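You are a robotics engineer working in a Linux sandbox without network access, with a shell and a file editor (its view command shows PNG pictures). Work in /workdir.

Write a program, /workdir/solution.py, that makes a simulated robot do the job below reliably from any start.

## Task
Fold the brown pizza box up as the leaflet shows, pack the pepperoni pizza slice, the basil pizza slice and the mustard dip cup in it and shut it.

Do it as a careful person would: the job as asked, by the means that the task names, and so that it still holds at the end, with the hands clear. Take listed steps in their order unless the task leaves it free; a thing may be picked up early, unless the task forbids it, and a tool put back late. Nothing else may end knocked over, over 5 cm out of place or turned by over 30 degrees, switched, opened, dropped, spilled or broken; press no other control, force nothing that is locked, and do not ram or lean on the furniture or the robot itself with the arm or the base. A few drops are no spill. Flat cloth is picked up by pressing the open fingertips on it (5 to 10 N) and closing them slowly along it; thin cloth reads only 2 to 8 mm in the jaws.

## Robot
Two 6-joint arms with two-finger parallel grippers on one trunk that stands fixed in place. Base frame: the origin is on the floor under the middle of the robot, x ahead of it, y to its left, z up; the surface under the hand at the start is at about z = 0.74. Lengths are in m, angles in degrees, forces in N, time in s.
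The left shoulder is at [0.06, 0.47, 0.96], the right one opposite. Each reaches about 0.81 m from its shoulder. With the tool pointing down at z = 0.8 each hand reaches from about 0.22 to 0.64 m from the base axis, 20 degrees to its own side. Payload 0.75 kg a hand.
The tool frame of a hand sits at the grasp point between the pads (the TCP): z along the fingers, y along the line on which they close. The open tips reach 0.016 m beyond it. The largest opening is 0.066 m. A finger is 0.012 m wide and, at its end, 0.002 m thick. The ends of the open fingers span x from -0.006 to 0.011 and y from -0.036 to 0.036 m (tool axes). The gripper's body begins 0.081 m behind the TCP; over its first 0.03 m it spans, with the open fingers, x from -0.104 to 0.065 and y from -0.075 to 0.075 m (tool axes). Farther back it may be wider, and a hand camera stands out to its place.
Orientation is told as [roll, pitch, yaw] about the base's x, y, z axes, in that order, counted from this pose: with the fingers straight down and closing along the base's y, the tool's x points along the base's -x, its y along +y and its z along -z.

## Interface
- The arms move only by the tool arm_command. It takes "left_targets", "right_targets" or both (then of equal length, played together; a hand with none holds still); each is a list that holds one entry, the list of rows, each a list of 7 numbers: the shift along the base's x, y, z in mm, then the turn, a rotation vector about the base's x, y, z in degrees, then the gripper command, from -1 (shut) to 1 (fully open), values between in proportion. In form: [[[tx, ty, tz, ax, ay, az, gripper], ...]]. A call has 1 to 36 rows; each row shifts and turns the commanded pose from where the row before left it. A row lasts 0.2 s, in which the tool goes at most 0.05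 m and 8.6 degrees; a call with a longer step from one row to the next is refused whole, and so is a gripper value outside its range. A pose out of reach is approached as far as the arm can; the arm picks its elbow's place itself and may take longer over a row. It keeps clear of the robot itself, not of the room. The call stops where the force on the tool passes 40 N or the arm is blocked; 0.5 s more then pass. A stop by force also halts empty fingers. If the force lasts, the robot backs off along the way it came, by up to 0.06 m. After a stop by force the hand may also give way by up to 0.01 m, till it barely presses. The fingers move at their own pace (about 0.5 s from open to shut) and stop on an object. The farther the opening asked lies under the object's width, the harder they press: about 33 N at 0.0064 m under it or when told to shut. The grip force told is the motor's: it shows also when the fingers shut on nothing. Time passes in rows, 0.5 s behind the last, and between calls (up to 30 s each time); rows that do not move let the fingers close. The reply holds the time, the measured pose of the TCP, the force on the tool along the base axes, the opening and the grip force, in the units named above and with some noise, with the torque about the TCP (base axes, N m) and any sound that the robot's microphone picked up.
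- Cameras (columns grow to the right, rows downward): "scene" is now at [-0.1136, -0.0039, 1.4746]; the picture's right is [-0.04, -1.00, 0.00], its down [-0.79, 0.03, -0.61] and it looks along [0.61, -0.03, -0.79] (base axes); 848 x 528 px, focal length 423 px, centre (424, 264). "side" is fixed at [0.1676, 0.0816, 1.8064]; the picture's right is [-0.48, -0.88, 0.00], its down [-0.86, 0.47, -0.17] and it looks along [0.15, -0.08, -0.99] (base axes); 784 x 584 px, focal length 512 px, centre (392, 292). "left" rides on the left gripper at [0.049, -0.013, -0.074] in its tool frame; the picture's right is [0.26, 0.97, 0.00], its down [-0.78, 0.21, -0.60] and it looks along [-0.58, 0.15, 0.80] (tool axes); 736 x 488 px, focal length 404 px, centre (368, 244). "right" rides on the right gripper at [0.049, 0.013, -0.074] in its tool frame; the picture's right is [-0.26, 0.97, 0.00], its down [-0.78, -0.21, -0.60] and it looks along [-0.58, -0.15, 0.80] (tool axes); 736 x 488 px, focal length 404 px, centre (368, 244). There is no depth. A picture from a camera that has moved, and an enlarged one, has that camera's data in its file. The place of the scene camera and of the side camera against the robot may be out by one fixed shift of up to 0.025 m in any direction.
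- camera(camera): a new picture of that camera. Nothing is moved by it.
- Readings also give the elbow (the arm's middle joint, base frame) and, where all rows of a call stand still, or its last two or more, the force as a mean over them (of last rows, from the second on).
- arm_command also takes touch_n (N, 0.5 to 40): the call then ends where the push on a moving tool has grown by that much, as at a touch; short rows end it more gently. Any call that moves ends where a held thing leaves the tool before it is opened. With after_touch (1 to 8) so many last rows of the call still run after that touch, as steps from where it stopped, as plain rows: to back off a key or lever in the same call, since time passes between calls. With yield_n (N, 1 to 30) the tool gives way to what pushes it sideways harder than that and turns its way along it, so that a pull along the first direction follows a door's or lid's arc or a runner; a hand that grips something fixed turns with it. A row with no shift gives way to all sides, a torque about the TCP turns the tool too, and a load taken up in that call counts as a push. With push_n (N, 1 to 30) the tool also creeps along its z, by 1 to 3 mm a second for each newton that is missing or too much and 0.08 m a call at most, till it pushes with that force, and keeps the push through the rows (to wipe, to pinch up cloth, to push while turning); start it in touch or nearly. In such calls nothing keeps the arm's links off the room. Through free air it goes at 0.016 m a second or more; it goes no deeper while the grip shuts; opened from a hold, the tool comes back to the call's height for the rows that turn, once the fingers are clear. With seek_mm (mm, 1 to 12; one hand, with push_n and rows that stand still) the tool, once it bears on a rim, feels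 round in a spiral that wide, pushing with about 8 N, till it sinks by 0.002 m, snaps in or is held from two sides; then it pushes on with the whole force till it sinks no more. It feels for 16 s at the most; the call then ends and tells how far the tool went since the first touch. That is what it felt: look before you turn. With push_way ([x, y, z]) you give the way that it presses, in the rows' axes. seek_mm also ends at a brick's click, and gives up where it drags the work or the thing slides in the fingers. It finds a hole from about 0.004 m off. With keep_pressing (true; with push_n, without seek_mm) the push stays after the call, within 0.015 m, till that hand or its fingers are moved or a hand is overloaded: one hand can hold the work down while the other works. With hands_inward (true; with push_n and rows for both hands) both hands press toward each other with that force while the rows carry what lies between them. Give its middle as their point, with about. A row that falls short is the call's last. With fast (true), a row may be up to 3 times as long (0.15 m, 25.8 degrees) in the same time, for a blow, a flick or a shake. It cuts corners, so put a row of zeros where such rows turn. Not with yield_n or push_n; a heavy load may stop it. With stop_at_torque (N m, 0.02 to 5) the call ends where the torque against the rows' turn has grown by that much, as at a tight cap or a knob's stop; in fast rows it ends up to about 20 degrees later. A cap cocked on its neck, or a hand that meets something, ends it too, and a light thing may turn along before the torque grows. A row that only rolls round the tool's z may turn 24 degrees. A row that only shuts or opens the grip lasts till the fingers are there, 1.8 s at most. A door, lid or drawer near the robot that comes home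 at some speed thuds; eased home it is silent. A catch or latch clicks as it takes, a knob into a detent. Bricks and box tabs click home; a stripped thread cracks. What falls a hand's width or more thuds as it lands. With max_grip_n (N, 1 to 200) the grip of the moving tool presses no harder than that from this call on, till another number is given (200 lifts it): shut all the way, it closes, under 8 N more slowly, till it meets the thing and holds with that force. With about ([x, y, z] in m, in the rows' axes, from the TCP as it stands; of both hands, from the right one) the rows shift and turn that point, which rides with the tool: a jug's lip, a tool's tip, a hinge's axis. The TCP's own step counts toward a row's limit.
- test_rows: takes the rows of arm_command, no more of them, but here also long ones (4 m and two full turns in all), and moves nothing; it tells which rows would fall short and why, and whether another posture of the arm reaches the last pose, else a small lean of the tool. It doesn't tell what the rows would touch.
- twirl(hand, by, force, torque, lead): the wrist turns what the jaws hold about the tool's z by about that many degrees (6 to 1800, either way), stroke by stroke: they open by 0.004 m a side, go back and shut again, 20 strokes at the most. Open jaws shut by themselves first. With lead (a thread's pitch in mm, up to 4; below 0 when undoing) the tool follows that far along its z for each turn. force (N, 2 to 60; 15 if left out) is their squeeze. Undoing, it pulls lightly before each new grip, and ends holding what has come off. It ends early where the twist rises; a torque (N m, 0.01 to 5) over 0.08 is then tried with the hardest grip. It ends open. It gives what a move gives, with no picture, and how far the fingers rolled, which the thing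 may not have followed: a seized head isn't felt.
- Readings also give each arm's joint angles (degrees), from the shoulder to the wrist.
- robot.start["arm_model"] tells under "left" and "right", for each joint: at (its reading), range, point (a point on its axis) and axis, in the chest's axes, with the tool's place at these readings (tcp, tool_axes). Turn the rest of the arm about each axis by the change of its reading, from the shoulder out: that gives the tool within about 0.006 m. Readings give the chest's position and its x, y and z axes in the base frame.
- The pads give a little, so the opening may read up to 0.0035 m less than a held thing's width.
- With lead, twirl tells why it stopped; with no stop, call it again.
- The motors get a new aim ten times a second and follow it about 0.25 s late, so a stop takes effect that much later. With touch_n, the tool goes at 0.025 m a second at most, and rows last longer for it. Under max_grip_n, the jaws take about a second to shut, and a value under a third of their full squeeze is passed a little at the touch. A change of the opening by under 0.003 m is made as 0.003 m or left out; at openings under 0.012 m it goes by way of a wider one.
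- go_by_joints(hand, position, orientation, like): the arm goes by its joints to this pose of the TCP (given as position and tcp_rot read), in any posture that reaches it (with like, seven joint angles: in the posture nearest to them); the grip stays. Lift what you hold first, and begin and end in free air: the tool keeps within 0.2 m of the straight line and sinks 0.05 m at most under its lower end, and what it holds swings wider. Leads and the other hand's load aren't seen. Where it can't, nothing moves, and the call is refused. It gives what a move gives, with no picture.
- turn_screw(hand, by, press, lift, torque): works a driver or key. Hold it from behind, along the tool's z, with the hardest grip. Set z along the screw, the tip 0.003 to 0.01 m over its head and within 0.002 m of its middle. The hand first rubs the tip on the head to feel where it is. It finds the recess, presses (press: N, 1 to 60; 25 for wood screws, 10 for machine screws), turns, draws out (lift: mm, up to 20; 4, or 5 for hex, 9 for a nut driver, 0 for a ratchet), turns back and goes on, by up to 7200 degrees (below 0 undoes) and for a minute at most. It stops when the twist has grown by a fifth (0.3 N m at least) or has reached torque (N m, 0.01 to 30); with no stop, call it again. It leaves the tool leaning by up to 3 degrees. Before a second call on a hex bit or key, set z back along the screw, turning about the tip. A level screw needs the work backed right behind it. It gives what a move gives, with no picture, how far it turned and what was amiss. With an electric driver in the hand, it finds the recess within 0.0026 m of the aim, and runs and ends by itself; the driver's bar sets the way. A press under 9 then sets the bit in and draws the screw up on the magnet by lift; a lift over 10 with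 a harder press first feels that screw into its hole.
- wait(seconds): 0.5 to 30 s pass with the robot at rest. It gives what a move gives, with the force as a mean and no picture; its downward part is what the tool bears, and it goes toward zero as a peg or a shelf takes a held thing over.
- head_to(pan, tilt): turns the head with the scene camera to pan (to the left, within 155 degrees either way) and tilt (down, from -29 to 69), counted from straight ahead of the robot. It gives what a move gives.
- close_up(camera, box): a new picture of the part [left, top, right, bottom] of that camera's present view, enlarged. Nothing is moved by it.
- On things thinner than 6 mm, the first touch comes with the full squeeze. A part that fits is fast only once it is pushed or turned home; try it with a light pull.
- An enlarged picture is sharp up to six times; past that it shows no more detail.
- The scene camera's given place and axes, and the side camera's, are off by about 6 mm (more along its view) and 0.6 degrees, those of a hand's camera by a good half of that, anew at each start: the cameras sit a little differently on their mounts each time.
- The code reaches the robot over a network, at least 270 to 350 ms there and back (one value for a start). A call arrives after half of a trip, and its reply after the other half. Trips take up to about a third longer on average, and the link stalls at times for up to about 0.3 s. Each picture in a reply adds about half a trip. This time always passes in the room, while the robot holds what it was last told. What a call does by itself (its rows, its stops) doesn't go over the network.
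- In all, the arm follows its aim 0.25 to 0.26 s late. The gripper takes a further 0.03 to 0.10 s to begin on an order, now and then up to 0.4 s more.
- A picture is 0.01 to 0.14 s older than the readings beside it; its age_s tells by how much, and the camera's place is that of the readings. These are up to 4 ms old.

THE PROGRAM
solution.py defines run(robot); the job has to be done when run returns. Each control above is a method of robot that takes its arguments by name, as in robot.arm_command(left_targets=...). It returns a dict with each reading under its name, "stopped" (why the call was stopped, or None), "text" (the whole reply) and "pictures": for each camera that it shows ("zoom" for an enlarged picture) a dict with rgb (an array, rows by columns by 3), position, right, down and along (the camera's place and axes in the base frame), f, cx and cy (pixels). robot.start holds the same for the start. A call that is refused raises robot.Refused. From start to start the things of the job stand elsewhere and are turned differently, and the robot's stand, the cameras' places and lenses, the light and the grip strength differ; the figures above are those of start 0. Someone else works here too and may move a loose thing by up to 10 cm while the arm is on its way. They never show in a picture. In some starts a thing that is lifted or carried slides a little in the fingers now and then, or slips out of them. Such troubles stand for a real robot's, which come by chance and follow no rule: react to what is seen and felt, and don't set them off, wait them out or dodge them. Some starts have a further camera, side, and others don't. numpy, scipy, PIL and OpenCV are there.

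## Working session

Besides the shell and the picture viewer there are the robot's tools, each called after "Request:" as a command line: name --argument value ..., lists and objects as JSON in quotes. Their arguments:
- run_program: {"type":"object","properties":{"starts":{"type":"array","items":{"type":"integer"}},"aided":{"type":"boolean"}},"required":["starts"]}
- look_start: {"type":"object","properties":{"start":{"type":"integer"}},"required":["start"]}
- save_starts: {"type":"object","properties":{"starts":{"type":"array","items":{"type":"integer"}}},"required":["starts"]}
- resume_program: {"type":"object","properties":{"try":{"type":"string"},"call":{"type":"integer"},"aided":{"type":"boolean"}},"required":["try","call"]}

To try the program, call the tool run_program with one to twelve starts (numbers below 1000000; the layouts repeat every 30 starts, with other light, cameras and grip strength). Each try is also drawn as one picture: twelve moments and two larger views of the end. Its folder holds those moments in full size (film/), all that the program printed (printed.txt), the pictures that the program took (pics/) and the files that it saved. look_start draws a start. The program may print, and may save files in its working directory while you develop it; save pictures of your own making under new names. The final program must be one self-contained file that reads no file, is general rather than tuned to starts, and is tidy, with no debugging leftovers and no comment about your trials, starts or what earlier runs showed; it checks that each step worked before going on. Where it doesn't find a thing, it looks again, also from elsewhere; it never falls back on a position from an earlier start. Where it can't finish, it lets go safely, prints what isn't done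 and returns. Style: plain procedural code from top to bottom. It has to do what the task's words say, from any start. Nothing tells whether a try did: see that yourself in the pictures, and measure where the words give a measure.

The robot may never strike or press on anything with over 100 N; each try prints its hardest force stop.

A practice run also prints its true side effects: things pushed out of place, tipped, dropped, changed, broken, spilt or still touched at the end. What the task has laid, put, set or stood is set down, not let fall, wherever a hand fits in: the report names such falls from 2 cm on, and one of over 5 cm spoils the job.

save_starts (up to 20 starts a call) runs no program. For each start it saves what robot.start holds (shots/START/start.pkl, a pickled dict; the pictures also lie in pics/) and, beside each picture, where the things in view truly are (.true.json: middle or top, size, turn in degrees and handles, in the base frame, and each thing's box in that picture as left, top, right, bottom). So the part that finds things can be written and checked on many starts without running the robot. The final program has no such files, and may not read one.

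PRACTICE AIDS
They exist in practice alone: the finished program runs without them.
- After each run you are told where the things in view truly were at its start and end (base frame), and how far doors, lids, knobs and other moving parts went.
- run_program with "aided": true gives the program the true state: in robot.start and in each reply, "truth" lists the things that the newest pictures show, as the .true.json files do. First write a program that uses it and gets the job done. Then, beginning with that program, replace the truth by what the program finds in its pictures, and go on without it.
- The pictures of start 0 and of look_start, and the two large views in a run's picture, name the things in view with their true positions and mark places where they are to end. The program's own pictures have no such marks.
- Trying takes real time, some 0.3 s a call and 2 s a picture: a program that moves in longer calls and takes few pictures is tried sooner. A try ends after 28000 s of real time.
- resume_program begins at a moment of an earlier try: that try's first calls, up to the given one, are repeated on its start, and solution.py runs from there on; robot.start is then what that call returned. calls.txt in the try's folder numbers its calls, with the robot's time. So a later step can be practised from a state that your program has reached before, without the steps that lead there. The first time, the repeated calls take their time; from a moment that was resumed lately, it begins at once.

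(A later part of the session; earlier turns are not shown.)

View /workdir/runs/002_start0/film.png

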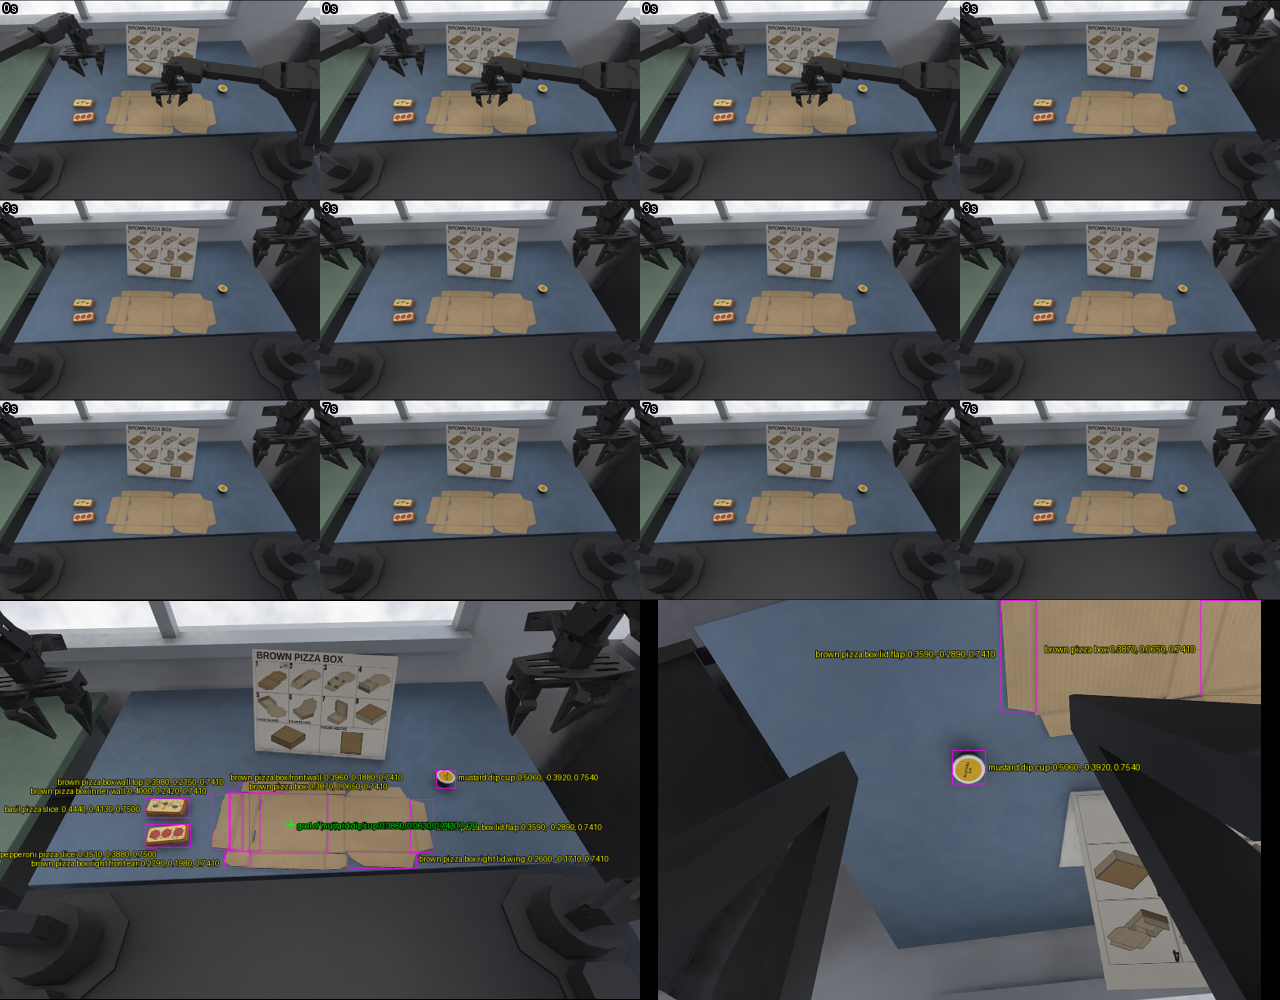

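View /workdir/runs/002_start0/pics/003_zoom.png

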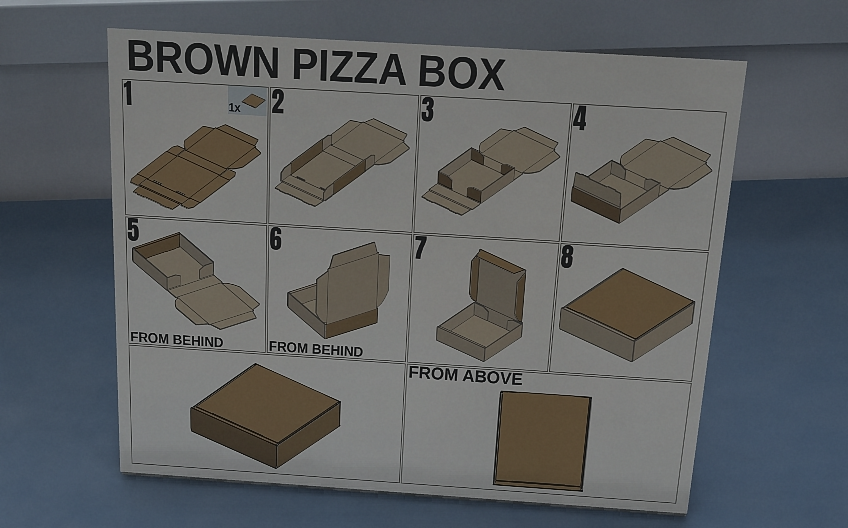

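View /workdir/runs/002_start0/pics/004_zoom.png

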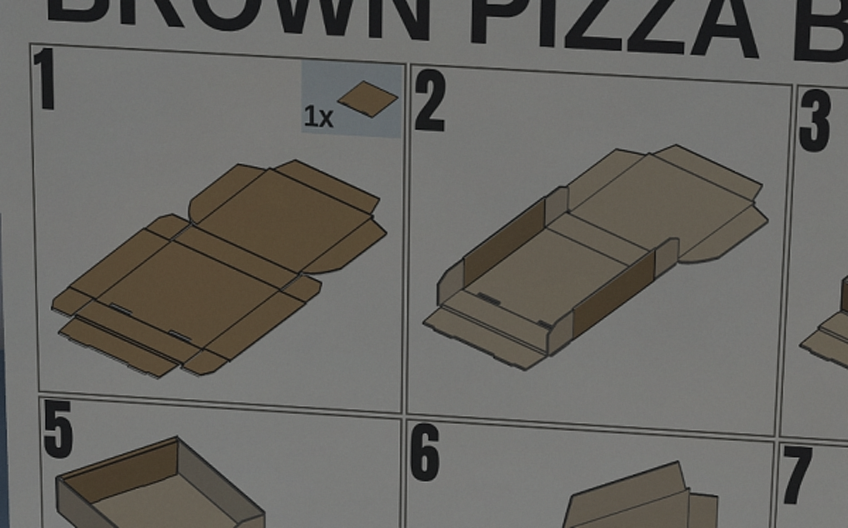

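View /workdir/runs/002_start0/pics/005_zoom.png

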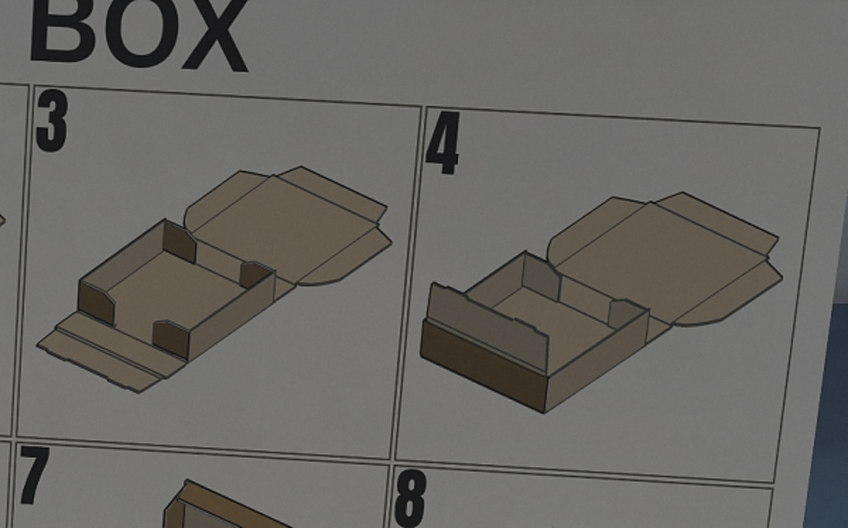

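View /workdir/runs/002_start0/pics/006_zoom.png

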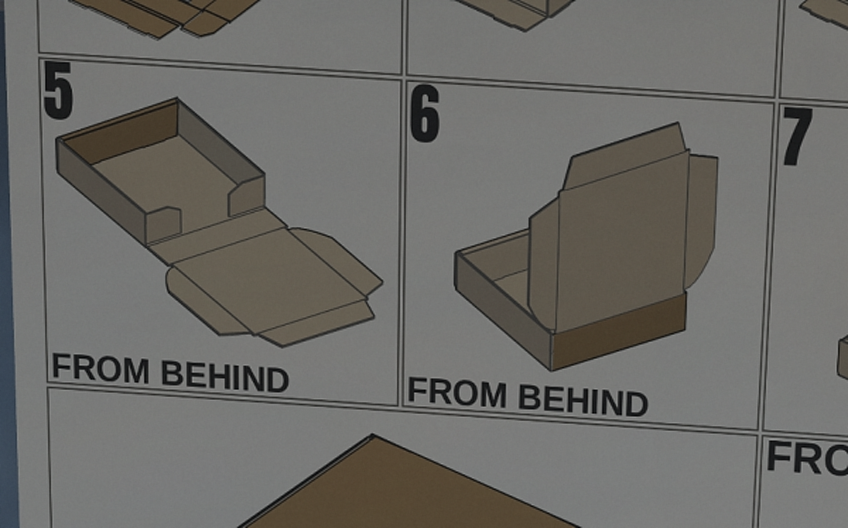

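View /workdir/runs/002_start0/pics/007_zoom.png

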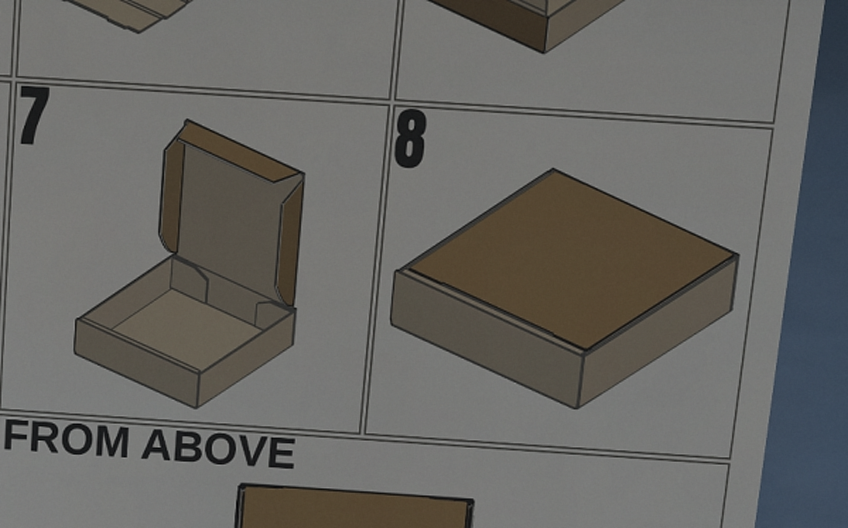

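View /workdir/runs/002_start0/pics/011_zoom.png

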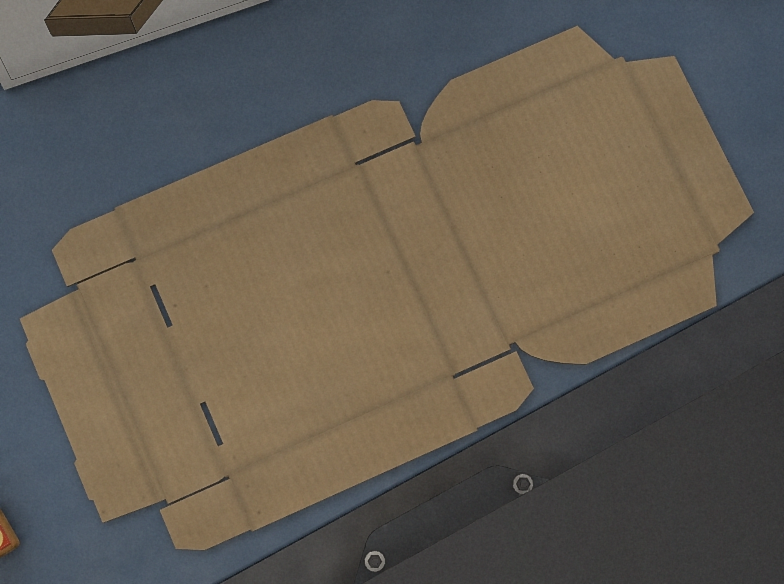

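```bash
cd /workdir; cat > /tmp/a.py <<'E'
import pickle,json,glob,numpy as np
from PIL import Image
ims=[]
for s in range(20):
    st=pickle.load(open(f'shots/{s}/start.pkl','rb'))
    T={}
    for f in glob.glob(f'shots/{s}/pics/*.true.json'):
        for t in json.load(open(f))['things']: T[t['name']]=t
    print(s,list(st['pictures']),st['left_position'],st['right_position'],st['head pan, tilt'],st['chest position'], st['pictures']['scene']['rgb'].shape, st['pictures']['scene']['f'],st['pictures']['scene']['position'])
    for n,t in T.items():
        if 'moves' not in t and 'inside' not in n: print('    ',n,t.get('centre'),t.get('size'),t.get('yaw'))
    ims.append(Image.fromarray(st['pictures']['scene']['rgb']).resize((636,396)))
for k in range(2):
    W=Image.new('RGB',(636*3,396*4))
    for i,im in enumerate(ims[k*12:k*12+12]): W.paste(im,((i%3)*636,(i//3)*396))
    W.save(f'/tmp/all{k}.png')
E
python3 /tmp/a.py
```

```text
0 ['scene', 'right', 'left', 'side'] [0.3816, 0.2523, 1.0407] [0.2819, -0.0568, 0.945] [-2.4, 52.4] [-0.0001, -0.0, 0.96] (528, 848, 3) 422.6 [-0.1136 -0.0039  1.4746]
     brown pizza box [0.387, 0.065, 0.741] [0.188, 0.198, 0.003] 176.0
     pepperoni pizza slice [0.351, 0.388, 0.75] [0.105, 0.052, 0.02] -86.0
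     basil pizza slice [0.444, 0.413, 0.75] [0.105, 0.052, 0.02] 85.0
     mustard dip cup [0.506, -0.392, 0.754] [0.052, 0.052, 0.029] 157.0
1 ['scene', 'right', 'left', 'side'] [0.3309, 0.2554, 1.0227] [0.3424, -0.0809, 0.9754] [8.7, 41.6] [0.0001, -0.0001, 0.96] (528, 848, 3) 315.2 [-0.1013  0.0162  1.4934]
     brown pizza box [0.459, 0.085, 0.741] [0.188, 0.198, 0.003] 166.0
     pepperoni pizza slice [0.437, 0.397, 0.75] [0.105, 0.052, 0.02] -123.0
     basil pizza slice [0.594, 0.357, 0.75] [0.105, 0.052, 0.02] -77.0
     mustard dip cup [0.518, -0.459, 0.754] [0.052, 0.052, 0.029] 115.0
2 ['scene', 'right', 'left', 'side'] [0.3614, 0.3075, 1.032] [0.3411, -0.0857, 1.0069] [1.6, 45.5] [0.0, -0.0001, 0.9599] (528, 848, 3) 411.2 [-0.1045  0.0029  1.4863]
     brown pizza box [0.448, 0.121, 0.741] [0.188, 0.198, 0.003] -179.0
     pepperoni pizza slice [0.328, 0.361, 0.75] [0.105, 0.052, 0.02] 17.0
     basil pizza slice [0.584, 0.386, 0.75] [0.105, 0.052, 0.02] -21.0
     mustard dip cup [0.616, -0.373, 0.754] [0.052, 0.052, 0.029] -42.0
3 ['scene', 'right', 'left', 'side'] [0.3654, 0.2014, 1.0439] [0.272, -0.097, 1.0556] [-7.1, 42.7] [0.0001, 0.0, 0.9598] (528, 848, 3) 430.3 [-0.102  -0.0131  1.4914]
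     brown pizza box [0.444, -0.094, 0.741] [0.188, 0.198, 0.003] 28.0
     pepperoni pizza slice [0.454, 0.358, 0.75] [0.105, 0.052, 0.02] 146.0
     basil pizza slice [0.664, 0.381, 0.75] [0.105, 0.052, 0.02] 179.0
     mustard dip cup [0.5, -0.41, 0.754] [0.052, 0.052, 0.029] -117.0
4 ['scene', 'right', 'left', 'side'] [0.3161, 0.1574, 1.0755] [0.2766, -0.0805, 1.0395] [1.7, 47.9] [-0.0002, -0.0001, 0.96] (528, 848, 3) 375.3 [-0.1075  0.003   1.4821]
     brown pizza box [0.427, 0.038, 0.741] [0.188, 0.198, 0.003] 173.0
     pepperoni pizza slice [0.607, 0.314, 0.75] [0.105, 0.052, 0.02] -76.0
     basil pizza slice [0.484, 0.37, 0.75] [0.105, 0.052, 0.02] 163.0
     mustard dip cup [0.521, -0.404, 0.754] [0.052, 0.052, 0.029] 120.0
5 ['scene', 'right', 'left', 'side'] [0.3397, 0.2424, 0.9953] [0.3963, -0.1243, 0.9707] [4.6, 50.1] [0.0, -0.0, 0.9602] (528, 848, 3) 332.4 [-0.1106  0.0077  1.4784]
     brown pizza box [0.443, 0.088, 0.741] [0.188, 0.198, 0.003] -174.0
     pepperoni pizza slice [0.387, 0.403, 0.75] [0.105, 0.052, 0.02] 167.0
     basil pizza slice [0.606, 0.325, 0.75] [0.105, 0.052, 0.02] -5.0
     mustard dip cup [0.544, -0.426, 0.754] [0.052, 0.052, 0.029] -41.0
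6 ['scene', 'right', 'left', 'side'] [0.3555, 0.2195, 1.065] [0.3329, -0.115, 1.0459] [-4.7, 41.7] [0.0002, -0.0, 0.96] (528, 848, 3) 374.4 [-0.1004 -0.0086  1.4933]
     brown pizza box [0.437, -0.044, 0.741] [0.188, 0.198, 0.003] 15.0
     pepperoni pizza slice [0.331, 0.443, 0.75] [0.105, 0.052, 0.02] -89.0
     basil pizza slice [0.584, 0.385, 0.75] [0.105, 0.052, 0.02] 105.0
     mustard dip cup [0.44, -0.454, 0.754] [0.052, 0.052, 0.029] 173.0
7 ['scene', 'right', 'left', 'side'] [0.3715, 0.3648, 1.0233] [0.3829, -0.6286, 0.9328] [3.7, 45.0] [-0.0001, -0.0, 0.9599] (528, 848, 3) 427.6 [-0.1041  0.0066  1.4872]
     brown pizza box [0.465, 0.116, 0.741] [0.188, 0.198, 0.003] 167.0
     pepperoni pizza slice [0.421, 0.442, 0.75] [0.105, 0.052, 0.02] -107.0
     basil pizza slice [0.681, 0.48, 0.75] [0.105, 0.052, 0.02] -128.0
     mustard dip cup [0.501, -0.364, 0.754] [0.052, 0.052, 0.029] 20.0
8 ['scene', 'right', 'left', 'side'] [0.4002, 0.235, 1.0311] [0.3916, -0.1405, 0.9707] [12.4, 41.6] [0.0, -0.0, 0.9599] (528, 848, 3) 323.5 [-0.1026  0.0231  1.4935]
     brown pizza box [0.383, 0.021, 0.741] [0.188, 0.198, 0.003] 171.0
     pepperoni pizza slice [0.36, 0.416, 0.75] [0.105, 0.052, 0.02] 42.0
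     basil pizza slice [0.578, 0.314, 0.75] [0.105, 0.052, 0.02] 153.0
     mustard dip cup [0.405, -0.421, 0.754] [0.052, 0.052, 0.029] 79.0
9 ['scene', 'right', 'left', 'side'] [0.3091, 0.282, 1.0751] [0.2805, -0.066, 1.0667] [-3.3, 45.9] [0.0, 0.0001, 0.9602] (528, 848, 3) 355.8 [-0.105  -0.0058  1.4857]
     brown pizza box [0.435, 0.095, 0.741] [0.188, 0.198, 0.003] -179.0
     pepperoni pizza slice [0.401, 0.391, 0.75] [0.105, 0.052, 0.02] 125.0
     basil pizza slice [0.641, 0.388, 0.75] [0.105, 0.052, 0.02] 27.0
     mustard dip cup [0.394, -0.335, 0.754] [0.052, 0.052, 0.029] -127.0
10 ['scene', 'right', 'left', 'side'] [0.3774, 0.1777, 0.9866] [0.2681, -0.1065, 1.0645] [-4.5, 47.9] [-0.0, -0.0002, 0.9601] (528, 848, 3) 398.7 [-0.1077 -0.0078  1.4821]
     brown pizza box [0.399, 0.018, 0.741] [0.188, 0.198, 0.003] 165.0
     pepperoni pizza slice [0.467, 0.389, 0.75] [0.105, 0.052, 0.02] -121.0
     basil pizza slice [0.63, 0.337, 0.75] [0.105, 0.052, 0.02] -136.0
     mustard dip cup [0.509, -0.44, 0.754] [0.052, 0.052, 0.029] 101.0
11 ['scene', 'right', 'left', 'side'] [0.325, 0.3199, 1.0411] [0.3526, 0.0053, 0.9762] [4.6, 45.1] [-0.0001, -0.0002, 0.9599] (528, 848, 3) 398.9 [-0.1043  0.0083  1.4871]
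     brown pizza box [0.449, 0.218, 0.741] [0.188, 0.198, 0.003] 161.0
     pepperoni pizza slice [0.383, 0.497, 0.75] [0.105, 0.052, 0.02] 116.0
     basil pizza slice [0.623, 0.433, 0.75] [0.105, 0.052, 0.02] -111.0
     mustard dip cup [0.355, -0.419, 0.754] [0.052, 0.052, 0.029] 40.0
12 ['scene', 'right', 'left', 'side'] [0.356, 0.2192, 1.0484] [0.3489, -0.0435, 0.9935] [3.7, 49.6] [-0.0001, -0.0001, 0.9599] (528, 848, 3) 325.1 [-0.1099  0.0064  1.4791]
     brown pizza box [0.412, 0.076, 0.741] [0.188, 0.198, 0.003] 156.0
     pepperoni pizza slice [0.344, 0.397, 0.75] [0.105, 0.052, 0.02] -96.0
     basil pizza slice [0.596, 0.326, 0.75] [0.105, 0.052, 0.02] -58.0
     mustard dip cup [0.346, -0.407, 0.754] [0.052, 0.052, 0.029] 28.0
13 ['scene', 'right', 'left', 'side'] [0.3683, 0.1948, 0.9917] [0.2724, -0.0953, 1.0566] [8.9, 51.8] [0.0002, 0.0, 0.9601] (528, 848, 3) 394.3 [-0.1137  0.0146  1.4756]
     brown pizza box [0.481, -0.008, 0.741] [0.188, 0.198, 0.003] -167.0
     pepperoni pizza slice [0.355, 0.39, 0.75] [0.105, 0.052, 0.02] 34.0
     basil pizza slice [0.66, 0.299, 0.75] [0.105, 0.052, 0.02] 169.0
     mustard dip cup [0.438, -0.439, 0.754] [0.052, 0.052, 0.029] -78.0
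14 ['scene', 'right', 'left', 'side'] [0.3751, 0.302, 1.0227] [0.3479, -0.0496, 0.9663] [1.5, 49.6] [-0.0001, -0.0, 0.96] (528, 848, 3) 360.6 [-0.1097  0.0027  1.4791]
     brown pizza box [0.443, 0.121, 0.741] [0.188, 0.198, 0.003] 169.0
     pepperoni pizza slice [0.498, 0.504, 0.75] [0.105, 0.052, 0.02] -166.0
     basil pizza slice [0.528, 0.36, 0.75] [0.105, 0.052, 0.02] 162.0
     mustard dip cup [0.533, -0.383, 0.754] [0.052, 0.052, 0.029] 8.0
15 ['scene', 'right', 'left', 'side'] [0.3952, 0.2606, 1.0508] [0.3482, -0.0562, 1.0188] [-4.9, 49.8] [-0.0001, 0.0, 0.9601] (528, 848, 3) 368.6 [-0.1103 -0.0082  1.4788]
     brown pizza box [0.474, 0.101, 0.741] [0.188, 0.198, 0.003] -172.0
     pepperoni pizza slice [0.461, 0.381, 0.75] [0.105, 0.052, 0.02] 99.0
     basil pizza slice [0.583, 0.365, 0.75] [0.105, 0.052, 0.02] 161.0
     mustard dip cup [0.467, -0.448, 0.754] [0.052, 0.052, 0.029] -68.0
16 ['scene', 'right', 'left', 'side'] [0.3747, 0.3581, 1.0672] [0.2873, -0.0056, 0.9952] [11.2, 46.1] [-0.0, -0.0001, 0.96] (528, 848, 3) 367.1 [-0.1072  0.0198  1.4852]
     brown pizza box [0.378, 0.127, 0.741] [0.188, 0.198, 0.003] -177.0
     pepperoni pizza slice [0.421, 0.47, 0.75] [0.105, 0.052, 0.02] -64.0
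     basil pizza slice [0.586, 0.38, 0.75] [0.105, 0.052, 0.02] 135.0
     mustard dip cup [0.413, -0.346, 0.754] [0.052, 0.052, 0.029] -141.0
17 ['scene', 'right', 'left', 'side'] [0.4091, 0.2643, 0.9967] [0.3493, -0.0447, 0.9996] [-4.7, 53.9] [0.0002, 0.0001, 0.9599] (528, 848, 3) 425.5 [-0.1159 -0.0074  1.4721]
     brown pizza box [0.448, 0.091, 0.741] [0.188, 0.198, 0.003] 178.0
     pepperoni pizza slice [0.362, 0.402, 0.75] [0.105, 0.052, 0.02] 159.0
     basil pizza slice [0.589, 0.346, 0.75] [0.105, 0.052, 0.02] -129.0
     mustard dip cup [0.467, -0.462, 0.754] [0.052, 0.052, 0.029] 130.0
18 ['scene', 'right', 'left', 'side'] [0.3573, 0.2153, 0.9764] [0.2802, -0.0665, 0.9456] [3.5, 55.0] [-0.0001, -0.0, 0.9599] (528, 848, 3) 353.6 [-0.1173  0.0055  1.4703]
     brown pizza box [0.429, 0.035, 0.741] [0.188, 0.198, 0.003] 161.0
     pepperoni pizza slice [0.512, 0.31, 0.75] [0.105, 0.052, 0.02] 3.0
     basil pizza slice [0.681, 0.401, 0.75] [0.105, 0.052, 0.02] -68.0
     mustard dip cup [0.541, -0.357, 0.754] [0.052, 0.052, 0.029] 24.0
19 ['scene', 'right', 'left', 'side'] [0.3591, 0.4628, 0.9766] [0.2867, 0.0214, 0.9435] [6.8, 64.4] [-0.0001, 0.0, 0.9601] (528, 848, 3) 339.1 [-0.1328  0.0088  1.4567]
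     brown pizza box [0.365, 0.142, 0.741] [0.188, 0.198, 0.003] -172.0
     pepperoni pizza slice [0.358, 0.478, 0.75] [0.105, 0.052, 0.02] -178.0
     basil pizza slice [0.506, 0.428, 0.75] [0.105, 0.052, 0.02] -50.0
     mustard dip cup [0.349, -0.309, 0.754] [0.052, 0.052, 0.029] -129.0
```

View /tmp/all0.png

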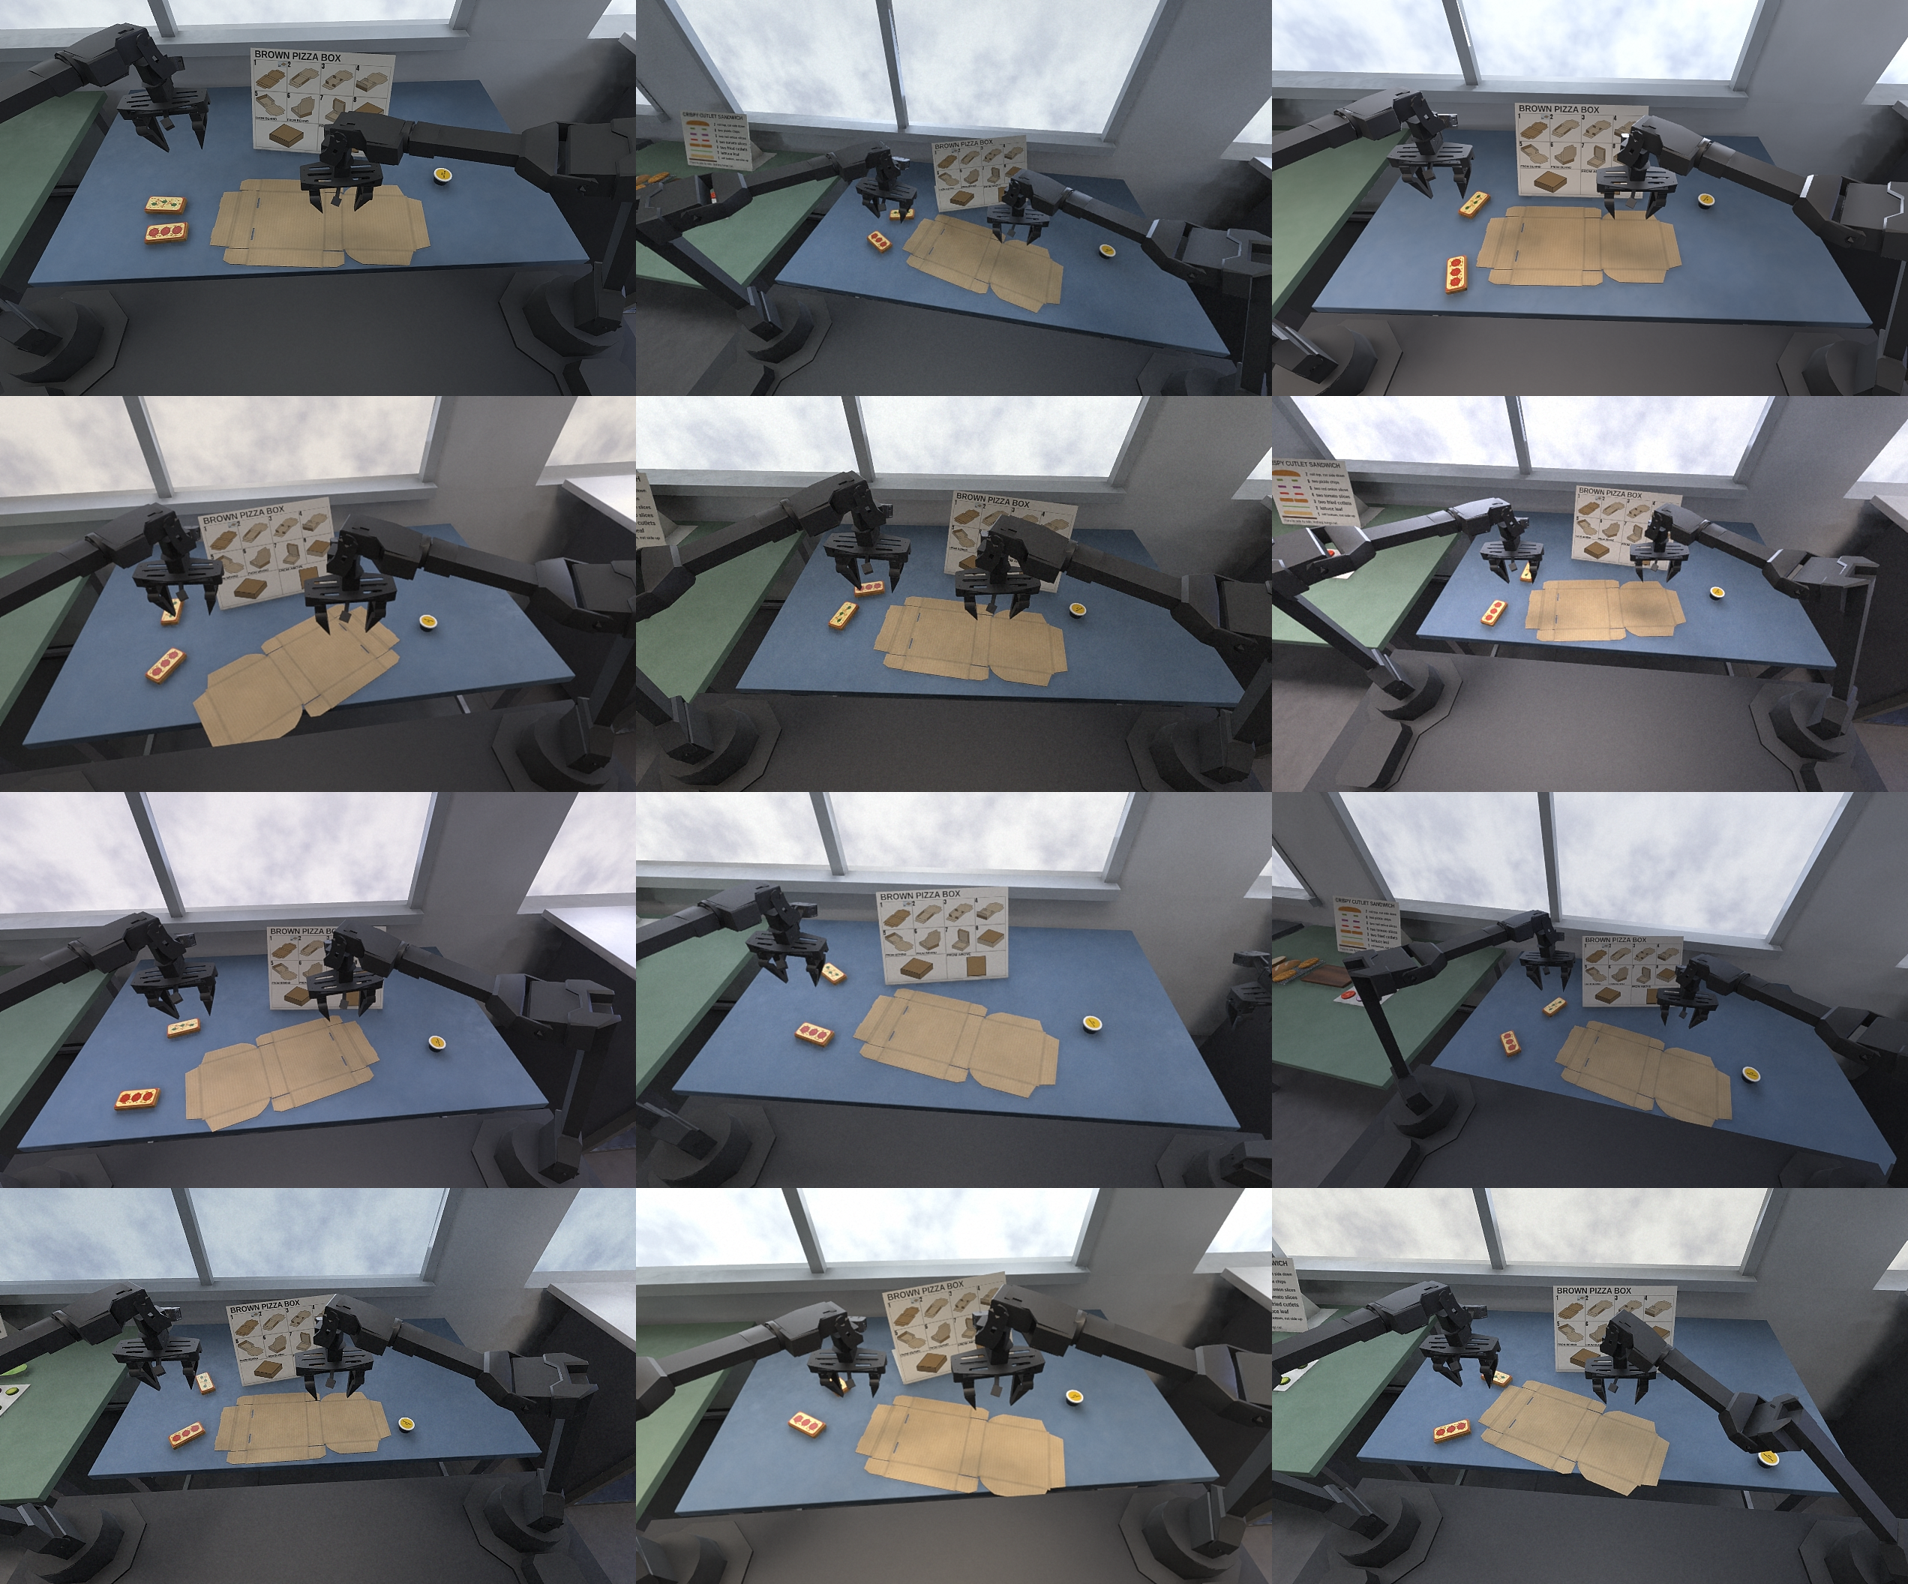

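View /tmp/all1.png

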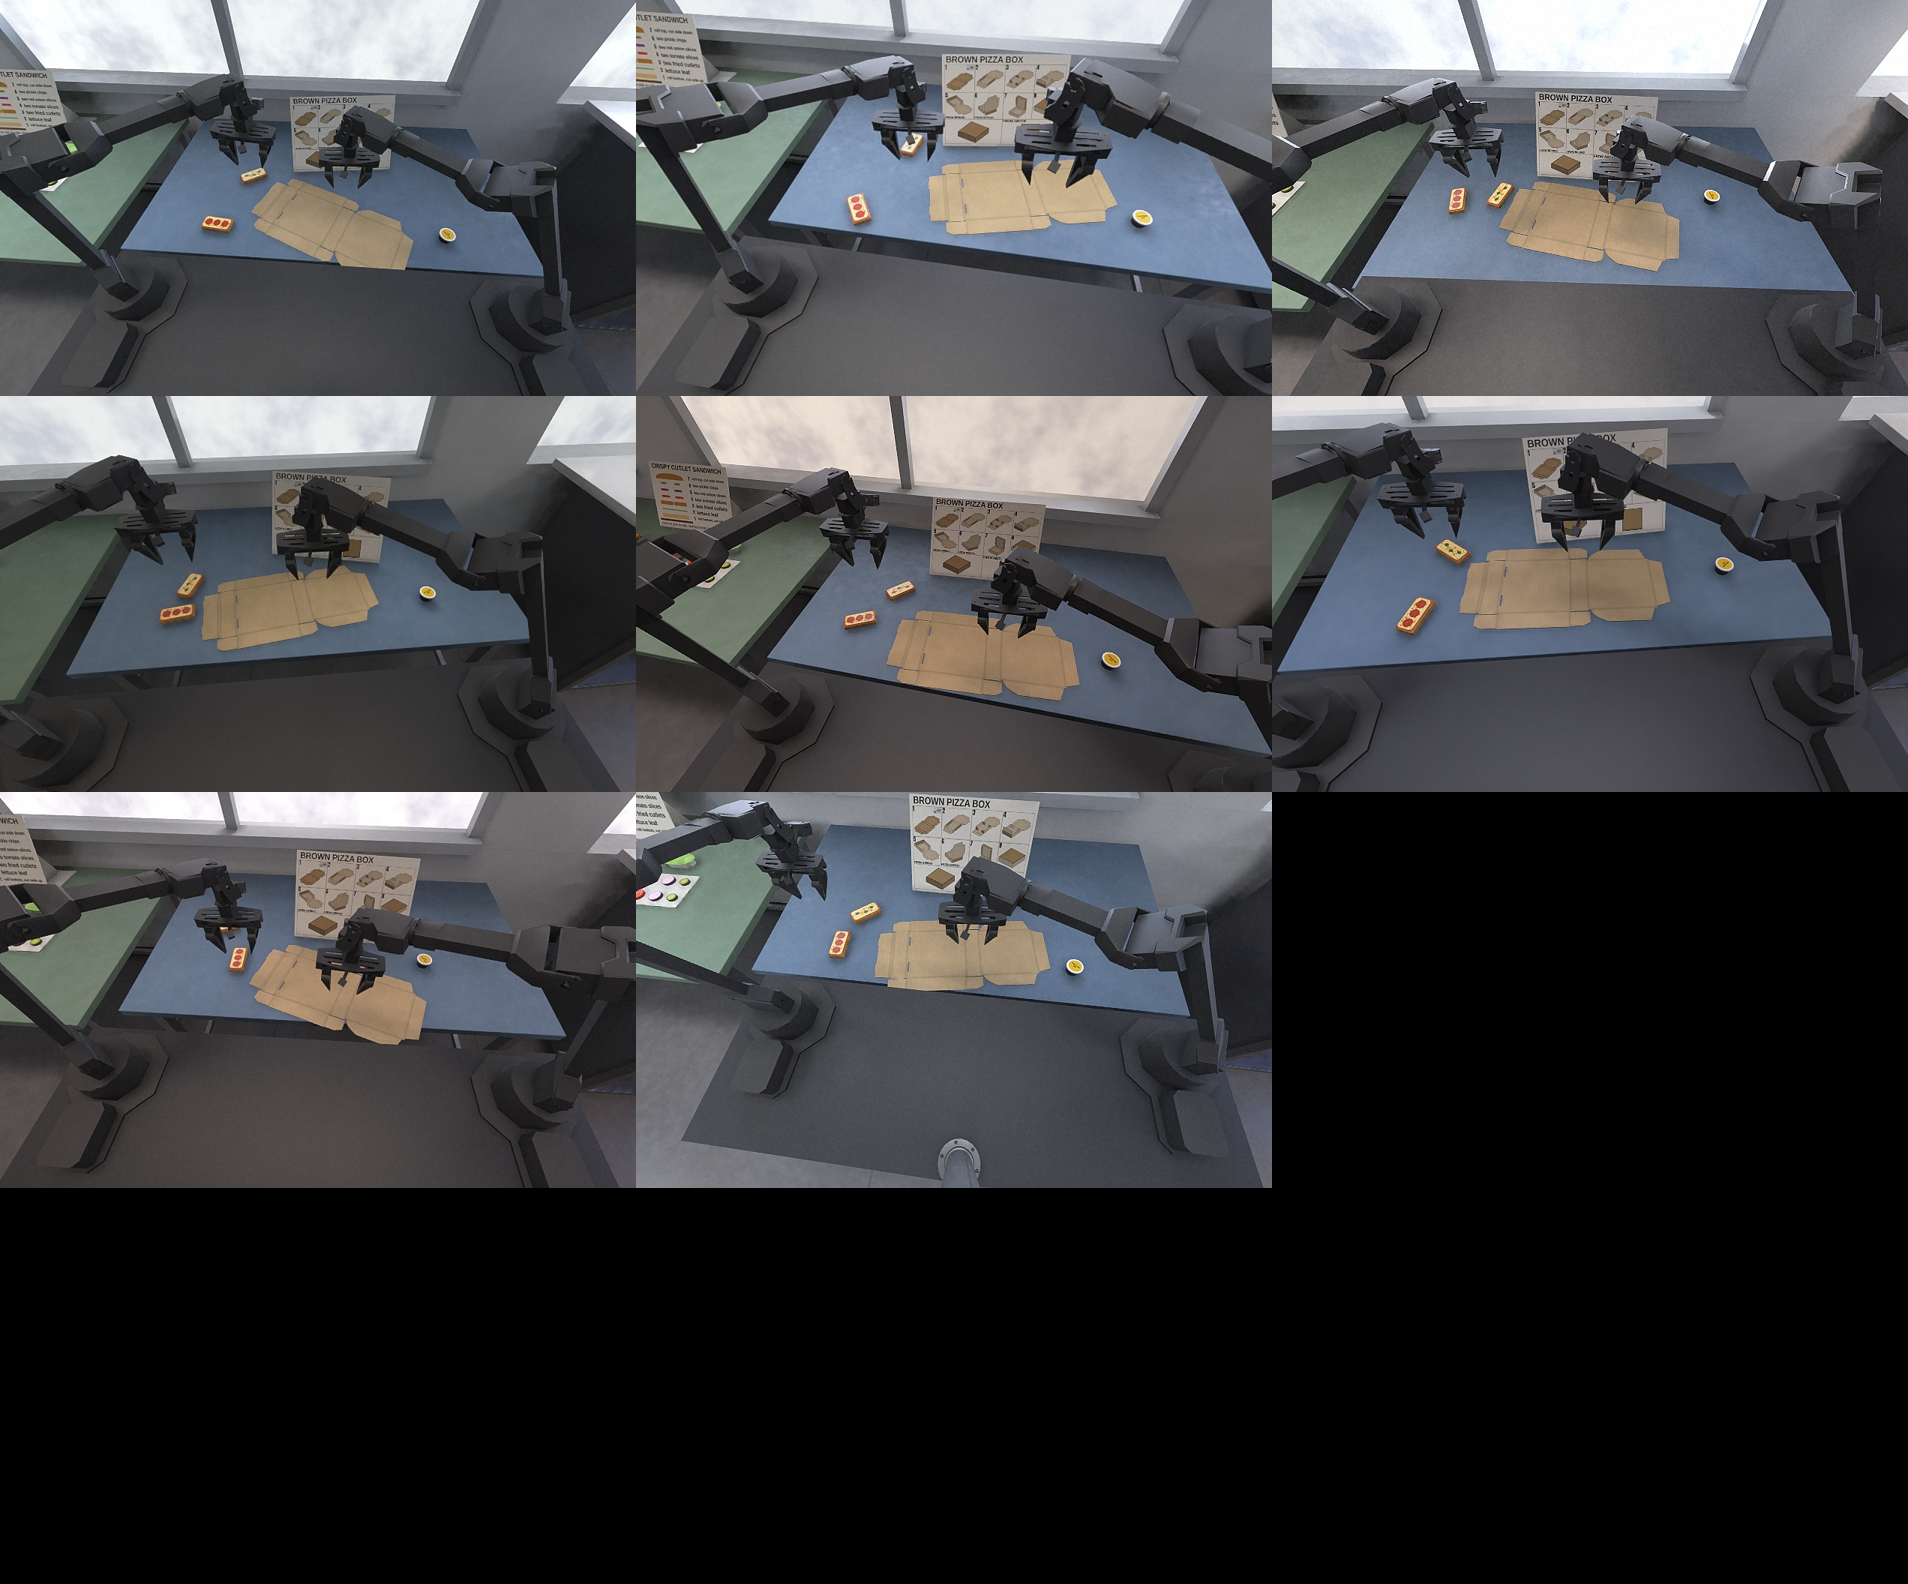

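```bash
cd /workdir; pip list 2>/dev/null | head -30; which gcc g++ ; cat > /tmp/a.py <<'E'
import pickle,json,glob,numpy as np
from collections import defaultdict
D=defaultdict(lambda: defaultdict(list))
for s in range(20):
    T={}
    for f in glob.glob(f'shots/{s}/pics/*.true.json'):
        for t in json.load(open(f))['things']: T[t['name']]=t
    b=T['brown pizza box'];c=np.array(b['centre'])
    d=np.array(T['brown pizza box lid flap']['pivot'])-np.array(T['brown pizza box inner wall']['pivot']) if 'brown pizza box inner wall' in T and 'brown pizza box lid flap' in T else None
    if d is None: continue
    y=d/np.linalg.norm(d);x=np.array([y[1],-y[0],0]);R=np.array([x,y,[0,0,1]])
    for n,t in T.items():
        if 'moves' in t:
            D[n]['c'].append(R@(t['centre']-c));D[n]['p'].append(R@(t['pivot']-c));D[n]['a'].append(R@t['axis'])
            if 'handles' in t: D[n]['h'].append(R@(t['handles'][0]-c))
            D[n]['now'].append([t['now']/1000])
np.set_printoptions(suppress=True,precision=1)
for n in sorted(D): print(n[16:],len(D[n]['c']),{k:np.mean(v,0)*1000 for k,v in D[n].items()})
import cv2
from PIL import Image
j=json.load(open('runs/002_start0/pics/011_zoom.json'));im=cv2.imread('runs/002_start0/pics/011_zoom.png')
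print(j)
a=np.radians(175.6)
xs=np.arange(-170,170,.4)/1000;ys=np.arange(-230,400,.4)/1000
Y,X=np.meshgrid(ys,xs)
P=np.stack([.387+np.cos(a)*X-np.sin(a)*Y,.065+np.sin(a)*X+np.cos(a)*Y,0*X+.743],-1)-j['position']
u=j['f']*(P@j['right'])/(P@j['along'])+j['cx'];v=j['f']*(P@j['down'])/(P@j['along'])+j['cy']
o=cv2.remap(im,u.astype('f4'),v.astype('f4'),cv2.INTER_CUBIC)
cv2.imwrite('/tmp/rect.png',np.clip(o*1.6,0,255).astype('u1'))
E
python3 /tmp/a.py
```

```text
back wall 10 {'c': array([  0.1, 123.4,   0. ]), 'p': array([ 0.1, 99.3,  0. ]), 'a': array([1000.1,   -0.2,    0. ]), 'now': array([0.])}
front wall 10 {'c': array([   0.1, -123.2,    0. ]), 'p': array([  0. , -98.8,   0. ]), 'a': array([-999.7,   -0.2,    0. ]), 'now': array([0.])}
inner wall 11 {'c': array([   0.2, -177.4,    0. ]), 'p': array([   0. , -153.7,    0. ]), 'a': array([-999.6,    0. ,    0. ]), 'h': array([  -0. , -192.9,    0. ]), 'now': array([0.])}
left back ear 6 {'c': array([-118. ,  123.1,    0. ]), 'p': array([-118.8,   95.7,    0. ]), 'a': array([1000.7,   -1.4,    0. ]), 'h': array([-108. ,  143.5,    0. ]), 'now': array([0.])}
left front ear 4 {'c': array([-117.8, -124.6,    0. ]), 'p': array([-118.6,  -95.3,    0. ]), 'a': array([-998. ,   -2.8,    0. ]), 'h': array([-108. , -147.2,    0. ]), 'now': array([0.])}
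left lid wing 6 {'c': array([-108.3,  244.7,    0. ]), 'p': array([-89.4, 241.6,   0. ]), 'a': array([  1.4, 999.6,   0. ]), 'h': array([-121.3,  255.6,    0. ]), 'now': array([0.])}
left side 3 {'c': array([-117.9,    0.8,    0. ]), 'p': array([-93.7,   0.4,   0. ]), 'a': array([  0.7, 998.2,   0. ]), 'now': array([0.])}
lid 10 {'c': array([  0.2, 241.4,   0. ]), 'p': array([  0. , 147.2,   0. ]), 'a': array([1000.1,   -0.2,    0. ]), 'now': array([0.])}
lid flap 11 {'c': array([  0. , 354.9,   0. ]), 'p': array([  0. , 335.2,   0. ]), 'a': array([999.6,  -0. ,   0. ]), 'h': array([  0.1, 367.2,   0. ]), 'now': array([0.])}
right back ear 10 {'c': array([118.2, 122.9,   0. ]), 'p': array([118.9,  95.9,   0. ]), 'a': array([999.8,  -0.3,   0. ]), 'h': array([113.8, 143.4,   0. ]), 'now': array([0.])}
right front ear 8 {'c': array([ 118.2, -124.7,    0. ]), 'p': array([118.9, -95.5,   0. ]), 'a': array([-999. ,   -0.7,    0. ]), 'h': array([ 113.7, -147.4,    0. ]), 'now': array([0.])}
right lid wing 10 {'c': array([108.3, 244.6,   0. ]), 'p': array([ 89.5, 241.5,   0. ]), 'a': array([   -0.2, -1000.1,     0. ]), 'h': array([121.6, 255.5,   0. ]), 'now': array([0.])}
right side 9 {'c': array([117.9,   0.1,   0. ]), 'p': array([94. ,  0.1,  0. ]), 'a': array([   0.4, -999.5,    0. ]), 'now': array([0.])}
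wall top 11 {'c': array([   0.1, -150.3,    0. ]), 'p': array([   0., -147.,    0.]), 'a': array([-999.6,    0. ,    0. ]), 'now': array([0.])}
{'position': [0.1676, 0.0816, 1.8064], 'right': [-0.4794, -0.8776, 0.0], 'down': [-0.8646, 0.4723, -0.1718], 'along': [0.1507, -0.0823, -0.9851], 'f': 1358.4, 'cx': 384.0, 'cy': 323.9, 'age_s': 0.106}which: no gcc in (/usr/local/sbin:/usr/local/bin:/usr/sbin:/usr/bin:/sbin:/bin)
which: no g++ in (/usr/local/sbin:/usr/local/bin:/usr/sbin:/usr/bin:/sbin:/bin)
```

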